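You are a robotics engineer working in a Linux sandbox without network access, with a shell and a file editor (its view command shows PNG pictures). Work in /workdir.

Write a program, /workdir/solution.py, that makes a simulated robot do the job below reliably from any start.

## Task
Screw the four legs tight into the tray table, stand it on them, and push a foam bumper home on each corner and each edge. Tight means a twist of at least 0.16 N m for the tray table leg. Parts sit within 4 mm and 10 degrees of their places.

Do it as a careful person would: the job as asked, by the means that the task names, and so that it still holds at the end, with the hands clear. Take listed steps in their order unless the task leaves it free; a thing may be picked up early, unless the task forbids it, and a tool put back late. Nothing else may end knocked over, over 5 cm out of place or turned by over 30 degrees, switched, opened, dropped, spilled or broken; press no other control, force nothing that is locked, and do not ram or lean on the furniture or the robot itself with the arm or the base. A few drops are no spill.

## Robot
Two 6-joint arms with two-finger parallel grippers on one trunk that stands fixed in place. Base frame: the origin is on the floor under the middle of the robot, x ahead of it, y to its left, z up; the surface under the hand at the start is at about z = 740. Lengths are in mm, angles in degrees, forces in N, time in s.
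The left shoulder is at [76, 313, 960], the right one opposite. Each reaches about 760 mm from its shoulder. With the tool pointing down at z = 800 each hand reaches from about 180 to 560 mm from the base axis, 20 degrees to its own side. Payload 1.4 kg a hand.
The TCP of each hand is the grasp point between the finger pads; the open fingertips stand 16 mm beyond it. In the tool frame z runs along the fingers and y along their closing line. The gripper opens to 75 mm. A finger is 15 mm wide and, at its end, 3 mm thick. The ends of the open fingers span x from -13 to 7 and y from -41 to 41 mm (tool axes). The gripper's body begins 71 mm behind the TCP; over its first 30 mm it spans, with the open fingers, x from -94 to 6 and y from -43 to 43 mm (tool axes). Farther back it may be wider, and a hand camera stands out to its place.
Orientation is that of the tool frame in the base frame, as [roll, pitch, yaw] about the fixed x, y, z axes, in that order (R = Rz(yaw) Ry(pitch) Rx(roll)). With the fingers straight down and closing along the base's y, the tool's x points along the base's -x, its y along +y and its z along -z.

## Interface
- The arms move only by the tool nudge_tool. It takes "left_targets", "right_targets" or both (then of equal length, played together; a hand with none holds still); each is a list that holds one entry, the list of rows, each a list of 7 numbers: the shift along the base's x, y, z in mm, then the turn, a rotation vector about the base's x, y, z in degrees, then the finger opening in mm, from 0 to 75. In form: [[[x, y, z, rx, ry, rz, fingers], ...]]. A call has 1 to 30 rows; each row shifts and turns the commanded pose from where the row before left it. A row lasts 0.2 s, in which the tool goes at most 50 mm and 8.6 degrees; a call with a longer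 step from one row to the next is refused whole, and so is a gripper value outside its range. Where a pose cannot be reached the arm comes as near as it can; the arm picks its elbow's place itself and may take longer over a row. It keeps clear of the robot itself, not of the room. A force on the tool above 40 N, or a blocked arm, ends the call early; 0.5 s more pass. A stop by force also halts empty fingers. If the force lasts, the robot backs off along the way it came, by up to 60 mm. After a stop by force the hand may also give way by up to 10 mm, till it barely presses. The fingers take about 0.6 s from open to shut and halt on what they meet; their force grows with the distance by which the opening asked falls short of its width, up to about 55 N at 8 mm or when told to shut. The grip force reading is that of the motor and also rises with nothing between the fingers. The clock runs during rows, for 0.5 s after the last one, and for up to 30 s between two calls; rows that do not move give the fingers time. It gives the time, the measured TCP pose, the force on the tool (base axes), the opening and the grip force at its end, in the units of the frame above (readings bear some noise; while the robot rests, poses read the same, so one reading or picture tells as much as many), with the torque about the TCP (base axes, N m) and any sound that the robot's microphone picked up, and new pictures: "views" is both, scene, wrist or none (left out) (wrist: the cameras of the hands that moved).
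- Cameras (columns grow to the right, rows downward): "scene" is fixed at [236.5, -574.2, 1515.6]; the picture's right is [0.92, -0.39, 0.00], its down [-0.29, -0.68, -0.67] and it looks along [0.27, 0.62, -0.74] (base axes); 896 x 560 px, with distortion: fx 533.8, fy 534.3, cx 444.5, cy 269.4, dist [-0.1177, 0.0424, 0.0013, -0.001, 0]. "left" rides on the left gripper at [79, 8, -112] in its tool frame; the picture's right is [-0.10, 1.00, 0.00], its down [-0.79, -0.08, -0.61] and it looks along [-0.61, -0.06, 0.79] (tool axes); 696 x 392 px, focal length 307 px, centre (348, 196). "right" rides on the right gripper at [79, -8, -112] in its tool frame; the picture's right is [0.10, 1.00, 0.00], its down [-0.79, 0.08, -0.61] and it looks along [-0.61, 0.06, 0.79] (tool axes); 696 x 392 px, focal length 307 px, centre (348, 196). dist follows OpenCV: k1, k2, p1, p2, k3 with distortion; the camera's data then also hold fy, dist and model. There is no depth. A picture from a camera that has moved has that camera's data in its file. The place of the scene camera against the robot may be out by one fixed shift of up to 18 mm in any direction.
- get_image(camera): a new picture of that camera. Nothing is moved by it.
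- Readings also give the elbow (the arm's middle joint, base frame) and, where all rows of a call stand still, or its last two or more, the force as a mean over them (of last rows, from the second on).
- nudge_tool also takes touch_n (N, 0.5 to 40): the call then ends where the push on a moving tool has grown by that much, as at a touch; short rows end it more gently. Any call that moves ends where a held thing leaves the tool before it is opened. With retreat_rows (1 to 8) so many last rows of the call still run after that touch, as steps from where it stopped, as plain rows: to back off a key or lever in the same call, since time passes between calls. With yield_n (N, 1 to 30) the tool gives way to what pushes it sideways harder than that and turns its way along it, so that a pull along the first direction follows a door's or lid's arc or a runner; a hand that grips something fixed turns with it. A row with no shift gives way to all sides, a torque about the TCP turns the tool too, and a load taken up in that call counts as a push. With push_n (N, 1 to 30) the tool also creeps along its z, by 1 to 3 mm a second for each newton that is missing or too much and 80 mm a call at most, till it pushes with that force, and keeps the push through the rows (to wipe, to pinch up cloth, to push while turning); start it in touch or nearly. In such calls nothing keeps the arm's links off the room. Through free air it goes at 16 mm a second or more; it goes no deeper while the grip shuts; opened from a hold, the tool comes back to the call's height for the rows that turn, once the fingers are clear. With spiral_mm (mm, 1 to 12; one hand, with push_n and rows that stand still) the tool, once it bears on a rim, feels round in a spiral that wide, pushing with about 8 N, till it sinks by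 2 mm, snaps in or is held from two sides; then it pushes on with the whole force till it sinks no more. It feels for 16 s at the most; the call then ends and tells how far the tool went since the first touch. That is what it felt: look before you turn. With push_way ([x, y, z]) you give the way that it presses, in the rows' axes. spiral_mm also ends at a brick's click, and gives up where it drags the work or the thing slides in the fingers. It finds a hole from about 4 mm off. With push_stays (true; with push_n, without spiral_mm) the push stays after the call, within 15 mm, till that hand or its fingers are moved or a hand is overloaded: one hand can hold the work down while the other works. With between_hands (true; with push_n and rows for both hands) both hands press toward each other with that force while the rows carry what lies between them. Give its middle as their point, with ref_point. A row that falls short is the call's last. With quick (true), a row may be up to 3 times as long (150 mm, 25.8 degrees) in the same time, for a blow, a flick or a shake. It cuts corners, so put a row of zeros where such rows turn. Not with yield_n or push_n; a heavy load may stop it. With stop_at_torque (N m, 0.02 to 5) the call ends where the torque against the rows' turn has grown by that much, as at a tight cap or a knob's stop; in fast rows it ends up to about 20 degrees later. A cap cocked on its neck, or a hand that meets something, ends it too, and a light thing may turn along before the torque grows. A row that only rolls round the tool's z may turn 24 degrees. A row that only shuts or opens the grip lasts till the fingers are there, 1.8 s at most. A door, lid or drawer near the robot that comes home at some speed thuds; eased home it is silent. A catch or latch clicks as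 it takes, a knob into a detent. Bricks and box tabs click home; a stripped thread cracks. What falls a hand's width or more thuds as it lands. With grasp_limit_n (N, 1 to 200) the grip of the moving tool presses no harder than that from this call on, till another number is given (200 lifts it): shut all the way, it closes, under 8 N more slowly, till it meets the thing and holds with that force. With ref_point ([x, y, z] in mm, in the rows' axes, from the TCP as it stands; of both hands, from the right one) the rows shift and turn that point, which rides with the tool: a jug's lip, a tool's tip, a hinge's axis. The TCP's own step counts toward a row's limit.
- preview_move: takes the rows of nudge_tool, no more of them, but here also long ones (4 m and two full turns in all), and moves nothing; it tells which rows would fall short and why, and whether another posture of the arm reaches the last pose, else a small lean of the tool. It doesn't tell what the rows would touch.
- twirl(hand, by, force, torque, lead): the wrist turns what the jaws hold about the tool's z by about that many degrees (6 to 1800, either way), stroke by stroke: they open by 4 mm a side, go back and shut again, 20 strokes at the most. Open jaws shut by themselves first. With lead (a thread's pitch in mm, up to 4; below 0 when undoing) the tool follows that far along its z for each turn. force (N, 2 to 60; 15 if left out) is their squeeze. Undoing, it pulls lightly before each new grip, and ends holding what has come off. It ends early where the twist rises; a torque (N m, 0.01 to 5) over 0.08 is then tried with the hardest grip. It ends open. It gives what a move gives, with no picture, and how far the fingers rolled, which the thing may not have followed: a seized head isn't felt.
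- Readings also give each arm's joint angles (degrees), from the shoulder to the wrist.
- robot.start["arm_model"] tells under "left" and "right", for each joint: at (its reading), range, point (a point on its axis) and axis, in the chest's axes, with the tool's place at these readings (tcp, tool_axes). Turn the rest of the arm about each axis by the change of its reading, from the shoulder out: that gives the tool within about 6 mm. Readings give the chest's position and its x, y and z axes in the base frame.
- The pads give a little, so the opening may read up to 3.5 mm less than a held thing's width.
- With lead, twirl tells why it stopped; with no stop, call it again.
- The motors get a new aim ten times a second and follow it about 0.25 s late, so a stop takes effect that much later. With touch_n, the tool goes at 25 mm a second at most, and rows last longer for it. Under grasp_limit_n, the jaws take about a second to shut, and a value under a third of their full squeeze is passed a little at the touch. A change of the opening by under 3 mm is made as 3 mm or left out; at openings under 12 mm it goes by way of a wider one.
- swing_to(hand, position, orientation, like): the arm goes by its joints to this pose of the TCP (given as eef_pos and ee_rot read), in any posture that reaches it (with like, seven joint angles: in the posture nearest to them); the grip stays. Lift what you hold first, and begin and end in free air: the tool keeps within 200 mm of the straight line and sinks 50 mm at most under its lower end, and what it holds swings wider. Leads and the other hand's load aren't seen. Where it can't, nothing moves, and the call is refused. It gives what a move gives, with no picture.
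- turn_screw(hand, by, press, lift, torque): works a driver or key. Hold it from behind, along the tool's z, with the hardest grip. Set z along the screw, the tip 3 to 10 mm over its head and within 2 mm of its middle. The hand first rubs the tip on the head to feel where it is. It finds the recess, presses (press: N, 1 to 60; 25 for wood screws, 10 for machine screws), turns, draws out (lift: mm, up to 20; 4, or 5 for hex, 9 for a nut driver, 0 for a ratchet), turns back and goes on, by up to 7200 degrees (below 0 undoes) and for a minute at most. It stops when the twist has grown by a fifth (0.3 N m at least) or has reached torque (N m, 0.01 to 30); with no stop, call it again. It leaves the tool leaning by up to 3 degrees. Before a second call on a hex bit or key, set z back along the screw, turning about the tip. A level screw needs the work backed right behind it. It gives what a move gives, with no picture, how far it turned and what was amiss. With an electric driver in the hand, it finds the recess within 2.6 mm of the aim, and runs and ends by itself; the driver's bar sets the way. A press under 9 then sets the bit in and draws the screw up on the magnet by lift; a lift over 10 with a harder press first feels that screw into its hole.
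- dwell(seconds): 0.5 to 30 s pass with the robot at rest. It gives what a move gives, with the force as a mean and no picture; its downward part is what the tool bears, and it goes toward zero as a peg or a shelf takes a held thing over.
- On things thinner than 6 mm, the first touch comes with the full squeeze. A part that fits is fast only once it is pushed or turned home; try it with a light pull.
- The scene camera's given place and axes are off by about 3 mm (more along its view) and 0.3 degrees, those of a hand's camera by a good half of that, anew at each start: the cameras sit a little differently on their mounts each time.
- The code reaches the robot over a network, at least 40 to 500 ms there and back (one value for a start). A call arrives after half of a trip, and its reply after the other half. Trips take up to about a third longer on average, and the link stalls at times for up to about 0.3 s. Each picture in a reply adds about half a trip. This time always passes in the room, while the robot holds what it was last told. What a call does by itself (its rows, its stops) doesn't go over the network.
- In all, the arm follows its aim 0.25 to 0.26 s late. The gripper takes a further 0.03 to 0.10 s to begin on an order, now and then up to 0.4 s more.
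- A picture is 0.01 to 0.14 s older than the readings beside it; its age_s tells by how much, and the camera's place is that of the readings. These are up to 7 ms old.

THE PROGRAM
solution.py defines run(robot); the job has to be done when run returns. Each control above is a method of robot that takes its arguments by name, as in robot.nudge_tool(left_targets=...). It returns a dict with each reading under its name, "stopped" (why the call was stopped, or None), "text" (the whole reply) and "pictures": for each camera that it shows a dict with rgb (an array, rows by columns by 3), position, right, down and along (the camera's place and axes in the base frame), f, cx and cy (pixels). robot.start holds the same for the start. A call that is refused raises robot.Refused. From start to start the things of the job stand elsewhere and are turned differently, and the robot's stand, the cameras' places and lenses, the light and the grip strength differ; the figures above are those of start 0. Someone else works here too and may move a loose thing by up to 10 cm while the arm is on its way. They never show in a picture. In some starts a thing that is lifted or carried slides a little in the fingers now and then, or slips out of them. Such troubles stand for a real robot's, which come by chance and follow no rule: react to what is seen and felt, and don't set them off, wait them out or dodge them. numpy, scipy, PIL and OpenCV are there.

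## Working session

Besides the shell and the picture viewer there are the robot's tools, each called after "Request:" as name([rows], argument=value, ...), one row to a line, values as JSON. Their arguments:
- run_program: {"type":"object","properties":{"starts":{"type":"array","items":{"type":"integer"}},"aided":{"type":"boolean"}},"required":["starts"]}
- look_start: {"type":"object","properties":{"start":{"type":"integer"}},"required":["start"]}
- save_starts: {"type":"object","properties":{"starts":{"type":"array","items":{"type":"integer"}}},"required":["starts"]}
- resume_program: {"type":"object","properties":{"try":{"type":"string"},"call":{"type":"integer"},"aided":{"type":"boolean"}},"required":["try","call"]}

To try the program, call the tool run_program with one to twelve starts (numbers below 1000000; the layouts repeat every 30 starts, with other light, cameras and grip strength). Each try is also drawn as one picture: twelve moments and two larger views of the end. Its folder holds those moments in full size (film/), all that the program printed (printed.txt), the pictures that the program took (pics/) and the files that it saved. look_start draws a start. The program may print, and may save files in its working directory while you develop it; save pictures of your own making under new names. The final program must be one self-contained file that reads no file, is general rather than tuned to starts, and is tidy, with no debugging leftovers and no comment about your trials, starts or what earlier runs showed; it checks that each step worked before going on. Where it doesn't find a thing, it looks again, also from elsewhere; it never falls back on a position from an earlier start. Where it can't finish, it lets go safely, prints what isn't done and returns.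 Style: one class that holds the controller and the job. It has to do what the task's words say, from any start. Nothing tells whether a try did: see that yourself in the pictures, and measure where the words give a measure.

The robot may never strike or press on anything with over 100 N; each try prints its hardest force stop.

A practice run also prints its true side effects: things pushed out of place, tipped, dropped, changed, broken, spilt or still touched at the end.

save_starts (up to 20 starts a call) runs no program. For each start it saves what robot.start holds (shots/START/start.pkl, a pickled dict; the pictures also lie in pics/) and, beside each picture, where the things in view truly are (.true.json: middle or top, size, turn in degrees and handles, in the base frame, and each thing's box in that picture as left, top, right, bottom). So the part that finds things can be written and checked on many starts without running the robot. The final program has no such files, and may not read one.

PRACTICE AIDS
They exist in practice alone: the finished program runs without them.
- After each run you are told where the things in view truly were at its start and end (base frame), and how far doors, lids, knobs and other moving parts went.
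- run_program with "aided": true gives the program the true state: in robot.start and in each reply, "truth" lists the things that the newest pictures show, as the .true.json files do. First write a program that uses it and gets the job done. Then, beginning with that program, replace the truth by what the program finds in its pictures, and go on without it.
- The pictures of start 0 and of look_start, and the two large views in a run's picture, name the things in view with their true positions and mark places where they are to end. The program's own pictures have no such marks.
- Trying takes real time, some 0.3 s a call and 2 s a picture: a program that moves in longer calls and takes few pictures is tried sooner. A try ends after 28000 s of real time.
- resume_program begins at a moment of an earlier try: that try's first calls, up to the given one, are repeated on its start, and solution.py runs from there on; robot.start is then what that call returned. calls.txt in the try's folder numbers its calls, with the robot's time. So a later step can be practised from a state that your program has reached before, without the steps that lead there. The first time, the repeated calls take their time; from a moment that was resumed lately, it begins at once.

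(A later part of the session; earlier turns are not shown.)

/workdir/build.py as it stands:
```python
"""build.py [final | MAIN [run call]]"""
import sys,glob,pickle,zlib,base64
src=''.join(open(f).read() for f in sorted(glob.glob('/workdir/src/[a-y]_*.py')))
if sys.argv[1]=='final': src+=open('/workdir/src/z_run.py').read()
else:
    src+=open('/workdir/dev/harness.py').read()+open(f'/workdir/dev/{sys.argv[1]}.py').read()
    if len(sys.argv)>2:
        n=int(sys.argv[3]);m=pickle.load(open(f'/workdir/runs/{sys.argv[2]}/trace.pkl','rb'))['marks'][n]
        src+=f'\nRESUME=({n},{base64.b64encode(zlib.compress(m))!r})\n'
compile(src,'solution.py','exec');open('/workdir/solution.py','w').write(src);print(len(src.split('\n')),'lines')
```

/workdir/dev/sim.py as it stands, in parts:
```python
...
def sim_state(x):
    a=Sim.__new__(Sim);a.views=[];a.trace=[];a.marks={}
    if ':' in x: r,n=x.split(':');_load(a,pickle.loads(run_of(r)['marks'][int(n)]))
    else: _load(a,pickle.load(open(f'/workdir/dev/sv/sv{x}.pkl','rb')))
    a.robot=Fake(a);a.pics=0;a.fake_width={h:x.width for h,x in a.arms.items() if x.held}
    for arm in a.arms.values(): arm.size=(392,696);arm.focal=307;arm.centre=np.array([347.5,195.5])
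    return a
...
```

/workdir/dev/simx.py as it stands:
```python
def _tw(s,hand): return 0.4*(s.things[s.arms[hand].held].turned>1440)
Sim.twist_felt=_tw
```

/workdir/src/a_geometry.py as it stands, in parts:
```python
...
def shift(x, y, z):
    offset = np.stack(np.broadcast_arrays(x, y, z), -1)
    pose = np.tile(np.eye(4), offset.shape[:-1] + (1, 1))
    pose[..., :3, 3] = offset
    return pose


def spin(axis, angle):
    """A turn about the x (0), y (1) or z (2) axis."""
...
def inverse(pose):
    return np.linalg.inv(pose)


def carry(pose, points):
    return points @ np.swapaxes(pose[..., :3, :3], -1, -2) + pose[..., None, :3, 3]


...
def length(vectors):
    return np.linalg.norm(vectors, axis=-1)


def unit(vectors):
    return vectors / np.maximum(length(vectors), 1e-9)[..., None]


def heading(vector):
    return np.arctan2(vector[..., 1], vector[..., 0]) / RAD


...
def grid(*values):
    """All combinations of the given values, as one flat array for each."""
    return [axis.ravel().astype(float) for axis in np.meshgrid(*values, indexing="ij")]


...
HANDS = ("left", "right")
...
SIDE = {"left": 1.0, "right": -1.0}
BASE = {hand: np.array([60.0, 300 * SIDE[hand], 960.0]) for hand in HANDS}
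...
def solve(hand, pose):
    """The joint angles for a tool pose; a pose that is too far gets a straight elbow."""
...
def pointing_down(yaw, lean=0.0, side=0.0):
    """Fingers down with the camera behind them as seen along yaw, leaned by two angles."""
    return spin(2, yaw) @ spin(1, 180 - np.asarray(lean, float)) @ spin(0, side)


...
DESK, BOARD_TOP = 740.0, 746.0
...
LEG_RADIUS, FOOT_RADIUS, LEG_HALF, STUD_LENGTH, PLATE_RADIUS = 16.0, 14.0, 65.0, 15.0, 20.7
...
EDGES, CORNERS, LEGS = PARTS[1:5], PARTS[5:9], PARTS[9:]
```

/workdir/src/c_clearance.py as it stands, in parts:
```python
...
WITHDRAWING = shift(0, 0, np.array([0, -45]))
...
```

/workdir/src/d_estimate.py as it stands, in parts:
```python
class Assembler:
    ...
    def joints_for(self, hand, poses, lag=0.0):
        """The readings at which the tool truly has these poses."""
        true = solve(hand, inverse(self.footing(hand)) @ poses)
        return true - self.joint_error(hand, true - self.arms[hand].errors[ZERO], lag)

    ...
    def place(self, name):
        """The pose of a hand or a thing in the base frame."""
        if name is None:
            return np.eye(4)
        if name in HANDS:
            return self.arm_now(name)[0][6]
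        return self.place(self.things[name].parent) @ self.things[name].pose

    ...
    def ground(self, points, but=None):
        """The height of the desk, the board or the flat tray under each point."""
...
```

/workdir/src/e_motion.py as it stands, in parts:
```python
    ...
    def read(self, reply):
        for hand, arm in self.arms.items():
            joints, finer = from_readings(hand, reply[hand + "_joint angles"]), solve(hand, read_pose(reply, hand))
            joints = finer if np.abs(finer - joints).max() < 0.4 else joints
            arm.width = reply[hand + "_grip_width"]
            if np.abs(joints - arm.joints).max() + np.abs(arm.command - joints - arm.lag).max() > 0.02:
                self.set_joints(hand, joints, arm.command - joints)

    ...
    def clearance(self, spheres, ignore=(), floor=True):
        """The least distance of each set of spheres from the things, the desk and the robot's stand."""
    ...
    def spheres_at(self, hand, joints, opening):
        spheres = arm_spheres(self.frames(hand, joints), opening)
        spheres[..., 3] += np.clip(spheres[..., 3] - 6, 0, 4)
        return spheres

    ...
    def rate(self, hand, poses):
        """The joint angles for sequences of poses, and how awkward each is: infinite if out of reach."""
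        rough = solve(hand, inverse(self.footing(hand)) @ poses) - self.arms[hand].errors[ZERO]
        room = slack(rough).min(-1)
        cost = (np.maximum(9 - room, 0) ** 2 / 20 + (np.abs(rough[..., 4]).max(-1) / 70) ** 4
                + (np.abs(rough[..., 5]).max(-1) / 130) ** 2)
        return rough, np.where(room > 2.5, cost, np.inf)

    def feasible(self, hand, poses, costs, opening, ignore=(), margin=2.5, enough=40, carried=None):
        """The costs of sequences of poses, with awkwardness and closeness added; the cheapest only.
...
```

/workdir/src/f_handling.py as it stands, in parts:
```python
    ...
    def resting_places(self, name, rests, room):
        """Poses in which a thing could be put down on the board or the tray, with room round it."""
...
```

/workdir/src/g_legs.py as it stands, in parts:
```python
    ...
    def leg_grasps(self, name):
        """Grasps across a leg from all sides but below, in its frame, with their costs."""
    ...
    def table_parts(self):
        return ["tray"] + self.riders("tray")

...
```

View /workdir/runs/016_start22/film.png

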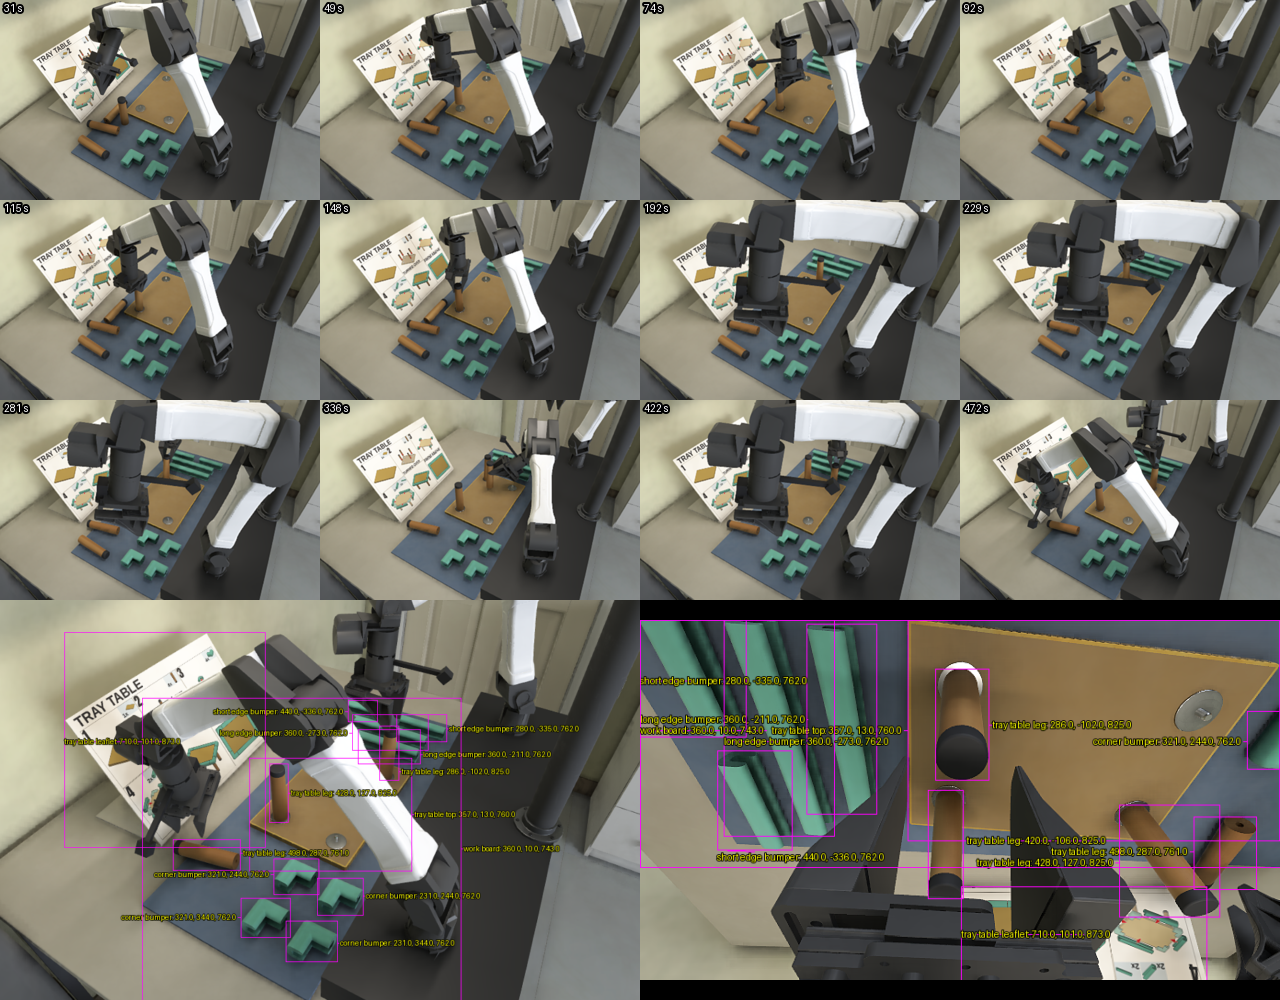

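```bash
cd /workdir; grep "twist\|  grip" runs/016_start22/log.txt | cut -c1-150 | head -60; cat > dev/x.py <<'E'
exec(open('/workdir/dev/sim.py').read())
for st in ('010_start22:12','016_start22:139'):
    a=sim_state(st)
    for n in ['leaflet','board','leg 2']: print(n,a.things[n].lost,a.place(n)[:3,3],a.place(n)[:3,2].round(2),heading(a.place(n)[:3,0]))
    g,c=a.leg_grasps('leg 2');print(len(g))
    for h in HANDS:
        p=a.feasible(h,(a.place('leg 2')@g)[:,None]@WITHDRAWING,c,45,['leg 2'],margin=1.5,enough=150);print(h,np.isfinite(p).sum(),np.isfinite(a.rate(h,(a.place('leg 2')@g)[:,None]@WITHDRAWING)[1]).sum())
E
python3 dev/x.py
```

```text
[16 42]   grip left 0 -> 28.1 55.4
[26 69]   grip left 0 -> 28.4 28.6
[27 74]   twist -0.01 lag [ 0.1 -1.4  1.1 -1.4 -0.  -0.2] ([428.0, 127.0, 830.0], -106.0, 0)
[29 85]   twist 0.01 lag [ 0.3 -1.5  0.8 -1.1  0.2 -0.1] ([429.0, 129.0, 829.0], 33.0, 0)
[31 97]   twist 0.02 lag [-0.  -1.8  1.1 -0.9  0.8  0. ] ([431.0, 130.0, 828.0], 173.0, 0)
[33 109]   twist 0.01 lag [-0.2 -1.4  0.7 -0.4  1.3 -0.2] ([431.0, 131.0, 827.0], -47.0, 0)
[35 120]   twist 0.03 lag [-0.1 -1.5  1.  -1.2  1.4 -0. ] ([429.0, 132.0, 827.0], 94.0, 0)
[37 132]   twist 0.01 lag [-0.1 -1.4  0.9 -1.1  1.5  0.1] ([429.0, 132.0, 826.0], -125.0, 0)
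[39 142]   twist 0.04 lag [-0.8 -0.9 -0.  -2.1 -0.  -0. ] ([427.0, 133.0, 825.0], 109.0, 0)
[40 144]   twist 0.06 lag [-0.9 -1.4  0.8 -2.6  0.2  0.7] ([427.0, 133.0, 825.0], 99.0, 0)
[41 146]   twist 0.18 lag [-1.  -1.5  1.  -2.7  0.4  1.4] ([427.0, 133.0, 825.0], 89.0, 0)
[42 148]   twist 0.26 lag [-1.1 -1.5  0.9 -2.5  1.4  1.8] ([427.0, 133.0, 825.0], 85.0, 0)
[43 149]   twist 0.27 lag [-1.1 -1.3  0.7 -2.2  1.5  2.1] ([427.0, 132.0, 825.0], 80.0, 0)
[44 151]   twist 0.32 lag [-1.1 -1.1  0.4 -1.8  1.4  2.2] ([427.0, 132.0, 825.0], 76.0, 0)
[45 153]   twist 0.43 lag [-1.1 -1.3  0.8 -1.8  1.5  3. ] ([428.0, 132.0, 825.0], 73.0, 0)
[52 171]   grip left 0 -> 29.9 56.0
[62 202]   grip right 0 -> 28.4 56.3
[69 218]   grip right 0 -> 28.4 29.3
[70 223]   twist 0.02 lag [ 0.3 -1.4  0.7 -0.7  1.1 -0.4] ([426.0, -102.0, 830.0], 52.0, 0)
[72 234]   twist 0.0 lag [ 0.7 -1.6  0.9 -1.3  0.5 -0.3] ([425.0, -103.0, 829.0], -170.0, 0)
[74 246]   twist -0.01 lag [ 0.7 -1.5  0.8 -1.1  0.3 -0.2] ([425.0, -104.0, 828.0], -31.0, 0)
[76 257]   twist -0.03 lag [ 0.8 -1.8  1.1 -1.1  0.2 -0.2] ([427.0, -103.0, 827.0], 107.0, 0)
[78 269]   twist 0.0 lag [ 0.9 -1.7  1.1 -1.2  0.2 -0.4] ([427.0, -103.0, 826.0], -115.0, 0)
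[80 281]   twist 0.01 lag [ 0.9 -1.7  1.1 -1.3  0.1 -0.4] ([427.0, -103.0, 826.0], 22.0, 0)
[82 291]   twist 0.06 lag [-0.  -1.9  1.2 -1.4  0.3  0.6] ([423.0, -106.0, 825.0], -104.0, 0)
[83 293]   twist 0.16 lag [-0.  -1.9  1.3 -1.4  0.5  2. ] ([423.0, -106.0, 825.0], -114.0, 0)
[84 294]   twist 0.27 lag [-0.1 -2.1  1.5 -1.5 -0.5  2.6] ([423.0, -106.0, 825.0], -118.0, 0)
[85 296]   twist 0.33 lag [-0.1 -1.7  0.9 -1.  -0.6  2.5] ([423.0, -106.0, 825.0], -123.0, 0)
[86 298]   twist 0.31 lag [ 0.  -1.7  1.  -1.1 -0.6  2.6] ([423.0, -106.0, 825.0], -128.0, 0)
[87 299]   twist 0.47 lag [-0.  -1.8  1.3 -1.3 -0.7  3.5] ([423.0, -106.0, 825.0], -129.0, 0)
[96 320]   grip left 0 -> 29.2 55.5
[109 360]   grip right 0 -> 28.4 55.6
[118 382]   grip right 0 -> 28.4 29.0
[119 387]   twist 0.01 lag [ 0.2 -1.   1.2 -1.8  0.9 -0.6] ([287.0, -103.0, 830.0], 66.0, 0)
[121 399]   twist 0.0 lag [ 0.3 -1.2  1.2 -1.7  0.5 -0.6] ([287.0, -103.0, 829.0], -155.0, 0)
[123 410]   twist -0.06 lag [ 0.3 -1.3  1.4 -1.7  0.7 -0.2] ([287.0, -103.0, 828.0], -16.0, 0)
[125 422]   twist 0.01 lag [ 0.2 -1.2  1.5 -2.   0.4 -0.5] ([287.0, -102.0, 827.0], 123.0, 0)
[127 434]   twist 0.05 lag [ 0.1 -1.2  1.5 -1.9  0.3 -0.5] ([287.0, -102.0, 826.0], -99.0, 0)
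[129 446]   twist 0.05 lag [ 0.1 -0.9  1.2 -1.7  0.1 -0.8] ([287.0, -102.0, 826.0], 39.0, 0)
[131 456]   twist 0.04 lag [-0.7 -1.   1.3 -1.7 -0.1 -0.1] ([287.0, -102.0, 825.0], -86.0, 0)
[132 457]   twist 0.15 lag [-0.8 -1.2  1.5 -1.9  0.   1. ] ([287.0, -102.0, 825.0], -96.0, 0)
[133 459]   twist 0.23 lag [-0.7 -0.8  1.2 -1.4 -0.6  1.6] ([287.0, -102.0, 825.0], -100.0, 0)
[134 461]   twist 0.31 lag [-0.7 -0.7  1.1 -1.3 -0.6  1.8] ([286.0, -102.0, 825.0], -105.0, 0)
[135 462]   twist 0.31 lag [-0.7 -1.   1.3 -1.5 -0.5  2.1] ([287.0, -102.0, 825.0], -109.0, 0)
[136 464]   twist 0.51 lag [-0.8 -1.   1.3 -1.4 -0.5  3. ] ([286.0, -102.0, 825.0], -113.0, 0)
leaflet False [709.9 109.1 745.4] [ 0. -0.  1.] 3.5525516151614425
board False [359.8  14.4 746. ] [ 0. -0.  1.] 0.2772127172953166
leg 2 False [496.5 292.1 761. ] [ 1.   0.2 -0. ] 102.09730189761392
3476
left 160 1145
right 0 0
leaflet True [707.2 113.2 745.6] [ 0. -0.  1.] 3.8569778997606665
board False [357.6  16.2 746. ] [-0. -0.  1.] 0.6560262557380208
leg 2 False [492.5 294.8 761.4] [ 1.   0.2 -0. ] 102.30299997211324
3543
left 204 1095
right 0 0
```

```bash
cd /workdir; cat > dev/x.py <<'E'
exec(open('/workdir/dev/sim.py').read())
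a=sim_state('016_start22:139');name='leg 2'
grasps, costs = a.leg_grasps(name)
turns = spin(2, np.arange(0, 360, 15))
spots = a.resting_places(name, shift(0, 0, [LEG_HALF]), 28);print(len(spots))
lying = a.resting_places(name, turns @ shift(0, 0, 15) @ spin(1, 90.9), 14);print(len(lying))
print(a.place('tray'), a.ground(np.array([[360,0,800.],[500,300,800]])))
for n in a.things: print(n,a.place(n)[:3,3],a.things[n].lost)
E
python3 dev/x.py
```

```text
72
1108
[[  0.   -1.    0.  354.3]
 [  1.    0.   -0.   20.8]
 [  0.    0.    1.  752.6]
 [  0.    0.    0.    1. ]] [758.6 746. ]
board [357.6  16.2 746. ] False
tray [354.3  20.8 752.6] False
leaflet [707.2 113.2 745.6] True
long bumper 1 [ 361.2 -270.1  762.2] False
long bumper 2 [ 360.6 -208.   762.1] False
short bumper 1 [ 441.9 -332.   762. ] False
short bumper 2 [ 282.1 -323.8  761.8] False
corner bumper 1 [329.7 237.  763. ] False
corner bumper 2 [327.7 337.2 762.6] False
corner bumper 3 [239.9 235.9 762.6] False
corner bumper 4 [238.6 335.6 761.8] False
leg 1 [285.3 -94.9 826. ] False
leg 2 [492.5 294.8 761.4] False
leg 3 [418.7 -97.5 826.7] False
leg 4 [424.2 136.4 824.8] False
```

```bash
cd /workdir; cat > dev/x.py <<'E'
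exec(open('/workdir/dev/sim.py').read())
a=sim_state('016_start22:139');name='leg 2';self=a
grasps, costs = a.leg_grasps(name)
turns = spin(2, np.arange(0, 360, 15))
lying = self.resting_places(name, turns @ shift(0, 0, 15) @ spin(1, 90.9), 14)
outward = (lying[:, :3, 3] - BASE["left"]) * [1, 1, 0]
wishes = 3 * (1 + (unit(outward) * lying[:, :3, 2]).sum(1)) + np.abs(length(outward) - 430) / 60
lying, wishes = (part[np.argsort(wishes)[:150]] for part in (lying, wishes))
print(lying[::15,:3,3],lying[::15,:3,2])
targets = (lying[:, None] @ turns).reshape(-1, 4, 4)
hand='left';opening=45
picks = self.feasible(hand, (self.place(name) @ grasps)[:, None] @ WITHDRAWING, costs, opening, [name], margin=1.5, enough=150)
fine = np.flatnonzero(np.isfinite(picks));P=self.place(name)@grasps[fine]
print(P[::15,:3,2].round(2),solve(hand,P)[::15])
grasp, target = self.random.choice(fine, 30000), self.random.integers(len(targets), size=30000)
poses = targets[target] @ grasps[grasp]
poses = np.concatenate([poses[:, None] @ WITHDRAWING, shift(0, 0, 30) @ poses[:, None]], 1)
r=self.rate(hand,poses)[1];print(np.isfinite(r).sum())
ok=np.isfinite(r);print(np.percentile(poses[ok,0,2,2],[0,10,50,90,100]))
sp=self.spheres_at(hand,self.joints_for(hand,poses[ok][:800]),45);g=self.clearance(sp,[name]).min(-1);print(np.percentile(g,[0,50,90,99,100]))
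E
python3 dev/x.py
```

```text
[[382.6  16.5 773.6]
 [407.4  41.8 773.6]
 [455.3 217.3 761. ]
 [453.6 367.3 761. ]
 [358.2 -33.8 773.6]
 [407.9  -8.2 773.6]
 [382.1  66.5 773.6]
 [357.4  41.2 773.6]
 [428.6 367.  761. ]
 [332.9  -9.1 773.6]] [[-0.7  0.7 -0. ]
 [-0.5  0.9 -0. ]
 [-1.   0.3 -0. ]
 [-1.   0.  -0. ]
 [-0.3  1.  -0. ]
 [-0.5  0.9 -0. ]
 [-0.5  0.9 -0. ]
 [-1.   0.3 -0. ]
 [-1.   0.  -0. ]
 [ 0.   1.  -0. ]]
[[-0.2 -0.1 -1. ]
 [ 0.1  0.  -1. ]
 [-0.1 -0.1 -1. ]
 [-0.3 -0.1 -1. ]
 [ 0.5  0.1 -0.8]
 [ 0.3 -0.  -1. ]
 [ 0.2 -0.1 -1. ]
 [ 0.1  0.  -1. ]
 [ 0.5  0.1 -0.8]
 [ 0.1 -0.  -1. ]
 [-0.2 -0.  -1. ]
 [ 0.   0.1 -1. ]
 [-0.3 -0.1 -0.9]
 [ 0.4  0.1 -0.9]] [[  1.6  62.1  62.5  65.2   5.  -10.1]
 [ -0.4  50.   82.8  43.7  -1.2 -12.7]
 [  1.8  58.1  68.6  57.3   4.6 -10.4]
 [  1.8  74.4  40.1  80.8   4.9  -9.7]
 [ -1.7  30.8 123.1  -6.4  -4.4 -14. ]
 [  1.1  44.4  92.9  25.8   0.5 -12. ]
 [  2.5  44.1  93.3  33.9   6.6 -11.1]
 [  1.1  61.6  60.2  54.2  -0.5 -11.2]
 [ -1.6  36.9 112.2  -1.3  -7.  -12.2]
 [  1.9  58.6  65.8  50.    1.9 -10.8]
 [  0.9  72.1  43.   76.3   1.4 -11.4]
 [ -1.6  53.7  75.7  50.1  -4.8 -13.8]
 [  1.3  71.4  47.4  79.1   4.6 -10.2]
 [ -2.9  39.9 103.1  13.1  -9.9 -12.2]]
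6
[-0.8 -0.5 -0.2 -0.1 -0.1]
[-63.9 -28.1 -15.1  -9.   -8.4]
```

```bash
cd /workdir; python3 - <<'E'
import re
p='src/f_handling.py';s=open(p).read()
s=s.replace("""            picks = self.feasible(hand, (self.place(name) @ grasps)[:, None] @ WITHDRAWING, costs,
                                  opening, [name], margin=1.5, enough=150)
""","""            variety = self.random.uniform(0, 8, len(grasps))
            picks = self.feasible(hand, (self.place(name) @ grasps)[:, None] @ WITHDRAWING, costs + variety,
                                  opening, [name], margin=1.5, enough=250) - variety
""")
open(p,'w').write(s)
p='src/g_legs.py';s=open(p).read()
s=s.replace("""            lying, wishes = (part[np.argsort(wishes)[:150]] for part in (lying, wishes))
""","")
open(p,'w').write(s)
E
python3 dev/sim.py m_legs 016_start22:139 -v | grep -v "twist\|grip"; python3 dev/sim.py m_legs 14 16 25 1 5 8
```

```text
MARK stand_up leg 2 left
  plan leg 2 None
  plan leg 2 left 6.0 slant 93 at [ 2.   7.7 11.2] to [478.6 367.6 761. ] [-0.5  0.9 -0. ]
MARK pick_up left leg 2 30
MARK set_down left
MARK stand_up leg 2 left
  plan leg 2 left 3.8 slant 49 at [ 0.7  2.5 35.4] to [453.6 367.3 811. ] [0. 0. 1.]
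MARK pick_up left leg 2 30
MARK set_down left
MARK set_on_stud left leg 2 0
MARK pick_up left leg 2 29
  bore [-0.3 -0.7  9.2] 
  bore [0.6 1.2 0.9] 
MARK screw_in left leg 2
tray [354.3  20.8 752.6] 88.91182163541148 {'leg 1', 'leg 4', 'leg 3', 'leg 2'}
== 016_start22:139 calls 52 pics 8 t 138 cpu 3
== 14 calls 187 pics 26 t 529 cpu 9
== 16 calls 188 pics 26 t 526 cpu 13
== 25 calls 189 pics 26 t 535 cpu 11
== 1 calls 179 pics 23 t 518 cpu 8
== 5 calls 152 pics 17 t 452 cpu 5
== 8 calls 190 pics 26 t 544 cpu 10
```

```bash
cd /workdir; python3 build.py m_legs 016_start22 139
```

```text
1928 lines
```

Request:
resume_program(try="016_start22", call=139, aided=true)

```text
start 22: the program ran to its end; ended at 705 s after 72 calls; force stops 0; side effects: none; picture: runs/017_start22/film.png
truly, at the start (base frame, mm): tray table top middle [360.0, 10.0, 760.0], turned -90.0 degrees; tray table leg middle [498.0, 287.0, 761.0], turned 95.0 degrees; tray table leg middle [468.0, 377.0, 761.0], turned -96.0 degrees; tray table leg middle [446.0, 215.0, 811.0], turned 16.0 degrees; tray table leg middle [507.0, 191.0, 762.0], turned -177.0 degrees; corner bumper middle [321.0, 244.0, 762.0], turned 45.0 degrees; corner bumper middle [321.0, 344.0, 762.0], turned 45.0 degrees; corner bumper middle [231.0, 244.0, 762.0], turned 45.0 degrees; corner bumper middle [231.0, 344.0, 762.0], turned 45.0 degrees; long edge bumper middle [360.0, -211.0, 762.0], turned 0.0 degrees; short edge bumper middle [280.0, -336.0, 762.0], turned 0.0 degrees; long edge bumper middle [360.0, -273.0, 762.0], turned 0.0 degrees; short edge bumper middle [440.0, -336.0, 762.0], turned 0.0 degrees; work board middle [360.0, 10.0, 743.0], turned -90.0 degrees; tray table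 leaflet middle [710.0, 101.0, 873.0], turned -87.0 degrees
truly, at the end (base frame, mm): tray table top middle [357.0, 16.0, 760.0], turned -92.0 degrees; tray table leg middle [293.0, 135.0, 825.0], turned -109.0 degrees; tray table leg middle [286.0, -99.0, 825.0], turned -113.0 degrees; tray table leg middle [427.0, 131.0, 825.0], turned 72.0 degrees; tray table leg middle [420.0, -103.0, 825.0], turned -129.0 degrees; corner bumper middle [321.0, 244.0, 762.0], turned 45.0 degrees; corner bumper middle [321.0, 344.0, 762.0], turned 45.0 degrees; corner bumper middle [231.0, 244.0, 762.0], turned 45.0 degrees; corner bumper middle [231.0, 344.0, 762.0], turned 45.0 degrees; long edge bumper middle [360.0, -211.0, 762.0], turned 0.0 degrees; short edge bumper middle [280.0, -336.0, 762.0], turned 0.0 degrees; long edge bumper middle [360.0, -273.0, 762.0], turned 0.0 degrees; short edge bumper middle [440.0, -336.0, 762.0], turned 0.0 degrees; work board middle [360.0, 10.0, 743.0], turned -90.0 degrees; tray table leaflet middle [710.0, 101.0, 873.0], turned -87.0 degrees
calls 211 time 705.1 cpu 6 wall 265
```

```bash
cd /workdir; cut -c1-170 runs/017_start22/log.txt | grep -v "twist\|  grip" | head -60; cat > dev/x.py <<'E'
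exec(open('/workdir/dev/sim.py').read())
a=sim_state('017_start22:211');self=a
SECTION=np.array([[0,u*s,w] for s in(-1,1) for u,w in((115,-6),(115,6),(81,137))],float)
def rolling(tray,angles,slide):
    """tray x axis must point along +y"""
    turned=tray@spin(0,angles)
    poses=[];last=None;off=np.zeros(3)
    for T,sh in zip(turned,np.linspace(0,1,len(angles))):
        pts=carry(T,SECTION);i=np.argmin(pts[:,2])
        if last is not None: off=carry(last,SECTION)[i]-pts[i]
        off[2]=BOARD_TOP-pts[i,2];last=shift(*off)@T;poses.append(shift(*slide*sh)@last)
    return np.array(poses)
for n in EDGES+CORNERS: pass
for cx,cy in((360,0),(420,0),(420,60)):
  a.things['board'].pose=shift(cx+20,cy,746);a.things['leaflet'].pose=shift(cx+370,cy+100,746)
  for n in EDGES+CORNERS: a.things[n].pose=shift(cx+20-a.place('board')[0,3],0,0)@a.things[n].pose
  T=shift(cx,cy,752)@spin(2,90);a.things['tray'].pose=T
  for sign in(-1,1):
    for dx in((80,130,180,230) if sign<0 else (-120,-170,-220,-270)):
      P=rolling(T,sign*np.linspace(0,104.5,9),np.array([dx,0,0.]));M=P@inverse(T);M=np.concatenate([M[:1],M,M[-1:]])
      out=[]
      for hand in HANDS:
        name=max(LEGS,key=lambda n:a.place(n)[1,3]*SIDE[hand]-sign*a.place(n)[0,3])
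        yaw,lean,depth=grid(np.arange(0,360,10),np.arange(-80,81,10),(20,35,50))
        G=a.place(name)@shift(0,0,LEG_HALF-depth)@pointing_down(yaw,lean)
        W=M@G[:,None];W[:,[0,-1]]=W[:,[0,-1]]@WITHDRAWING[1]
        c=a.feasible(hand,W,0*yaw,54,[name],3,carried=([p for p in a.table_parts() if p!=name],M),enough=500)
        i=np.argmin(c);out.append(f"{hand} {np.isfinite(c).sum()}/{np.isfinite(a.rate(hand,W)[1]).sum()} c {c[i]:.1f} z0 {W[i,1,:3,2].round(1)} d {depth[i]}" if np.isfinite(c[i]) else f"{hand} 0/{np.isfinite(a.rate(hand,W)[1]).sum()}")
      print(cx,cy,sign,dx,'slab x',P[-1,0,3].round(),*out,flush=True)
E
python3 dev/x.py
```

```text
[141 475]   look left innov 0.4 0.1 
[141 475] MARK stand_up leg 2 left
[141 475]   plan leg 2 None
[141 475]   plan leg 2 left 6.1 slant 93 at [ 2.   7.6 -3.3] to [479.  342.5 761. ] [-0.3 -1.  -0. ]
[141 475] MARK pick_up left leg 2 30
[143 481]   look left innov 2.1 0.13 
[146 487] MARK set_down left
[148 495]   look left innov 2.0 0.01 le2:409/0.99/0.98 le2(array([-0.1, -0.5,  2.3]), 177.0, 90)
[152 504]   look left innov 2.0 0.28 le3:150/0.86/0.39
[152 504] MARK stand_up leg 2 left
[152 504]   plan leg 2 left 3.4 slant 55 at [  0.    0.  -13.7] to [358.   16.5 823.7] [0. 0. 1.]
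[152 504] MARK pick_up left leg 2 30
[154 510]   look left innov 1.7 0.11 co3:111/0.78/0.57 co4:105/0.68/0.46
[157 516] MARK set_down left
[161 530]   look left innov 2.2 0.51 lo2:232/0.61/0.55 le2:196/0.96/0.94 le2(array([-1.6,  2.3,  1.1]), 150.0, 1)
[163 535] MARK set_on_stud left leg 2 0
[163 535] MARK pick_up left leg 2 29
[166 545]   look left innov 1.2 0.17 
[171 557]   look left innov 0.8 0.22 le2:241/0.73/0.64 le2(array([-1.7,  0.8,  1.7]), -116.0, 0)
[172 560]   bore [ 1.7 -1.  15.5] ([297.0, 133.0, 839.0], -116.0, 1)
[173 563]   bore [ 1.3 -0.7 15.8] ([296.0, 133.0, 839.0], -116.0, 1)
[174 566]   bore [-0.9 -0.3 15.6] ([294.0, 133.0, 839.0], -116.0, 1)
[175 570]   bore [ 0.2 -1.  15.9] ([295.0, 133.0, 839.0], -116.0, 1)
[176 573]   bore [-0.2  0.3 15.5] ([295.0, 134.0, 839.0], -115.0, 1)
[177 576]   bore [ 1.9  0.5 15.5] ([297.0, 135.0, 839.0], -115.0, 0)
[178 580]   bore [-0.8  1.5 15.8] ([294.0, 136.0, 839.0], -115.0, 0)
[179 583]   bore [-2.5 -0.3 15.7] ([293.0, 134.0, 839.0], -115.0, 1)
[180 586]   bore [-0.9 -0.4 15.4] ([294.0, 133.0, 839.0], -115.0, 0)
[181 589]   bore [ 0.9 -1.6 15.4] ([296.0, 132.0, 839.0], -115.0, 0)
[183 592]   look left innov 0.7 0.15 le2:242/0.79/0.63 le2(array([-1. ,  0.3,  2.1]), -116.0, 0)
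[184 596]   bore [ 1.8 -1.  15.7] ([296.0, 133.0, 839.0], -116.0, 1)
[185 599]   bore [-0.8 -0.6 15.6] ([293.0, 133.0, 839.0], -116.0, 1)
[186 602]   bore [-0.8 -1.  15.7] ([294.0, 134.0, 839.0], -116.0, 1)
[187 605]   bore [-0.4 -1.  15.4] ([294.0, 134.0, 839.0], -116.0, 1)
[188 609]   bore [ 1.9  1.6 15.7] ([297.0, 136.0, 839.0], -115.0, 1)
[189 612]   bore [ 0.7  0.2 15.6] ([296.0, 135.0, 839.0], -115.0, 0)
[190 615]   bore [-0.5  0.5 15.7] ([294.0, 134.0, 839.0], -116.0, 0)
[191 618]   bore [-2.2  0.6 15.4] ([292.0, 135.0, 839.0], -116.0, 0)
[192 622]   bore [-1.1 -2.1  7.2] ([294.0, 132.0, 830.0], -116.0, 0)
[193 623]   bore [-0.8 -2.7  6.8] ([294.0, 132.0, 830.0], -116.0, 0)
[193 623] MARK screw_in left leg 2
[211 705] tray [355.3  21.1 752.7] 88.69550183895211 {'leg 4', 'leg 3', 'leg 2', 'leg 1'}
[211 705] MARK end
360 0 -1 80 slab x 290.0 left 0/1 right 0/0
360 0 -1 130 slab x 340.0 left 0/0 right 0/0
360 0 -1 180 slab x 390.0 left 0/0 right 0/0
360 0 -1 230 slab x 440.0 left 3/4 c 2.4 z0 [-0.3 -0.9 -0.3] d 50.0 right 0/0
360 0 1 -120 slab x 390.0 left 0/0 right 0/0
360 0 1 -170 slab x 340.0 left 0/0 right 0/0
360 0 1 -220 slab x 290.0 left 0/0 right 0/0
360 0 1 -270 slab x 240.0 left 0/0 right 0/0
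420 0 -1 80 slab x 350.0 left 0/0 right 0/0
420 0 -1 130 slab x 400.0 left 0/0 right 0/0
420 0 -1 180 slab x 450.0 left 0/0 right 0/0
420 0 -1 230 slab x 500.0 left 1/1 c 3.7 z0 [-0.2 -0.9 -0.3] d 50.0 right 1/2 c 3.3 z0 [-0.2  0.9 -0.3] d 35.0
420 0 1 -120 slab x 450.0 left 0/0 right 0/0
420 0 1 -170 slab x 400.0 left 0/0 right 0/0
420 0 1 -220 slab x 350.0 left 0/0 right 0/0
420 0 1 -270 slab x 300.0 left 0/0 right 0/0
420 60 -1 80 slab x 350.0 left 0/0 right 0/0
420 60 -1 130 slab x 400.0 left 0/0 right 0/2
420 60 -1 180 slab x 450.0 left 0/0 right 1/3 c 3.3 z0 [-0.2  1.  -0.2] d 20.0
420 60 -1 230 slab x 500.0 left 0/0 right 2/4 c 2.7 z0 [-0.2  0.9 -0.3] d 50.0
420 60 1 -120 slab x 450.0 left 0/0 right 0/0
420 60 1 -170 slab x 400.0 left 0/0 right 0/0
420 60 1 -220 slab x 350.0 left 0/0 right 0/0
420 60 1 -270 slab x 300.0 left 0/0 right 0/1
```

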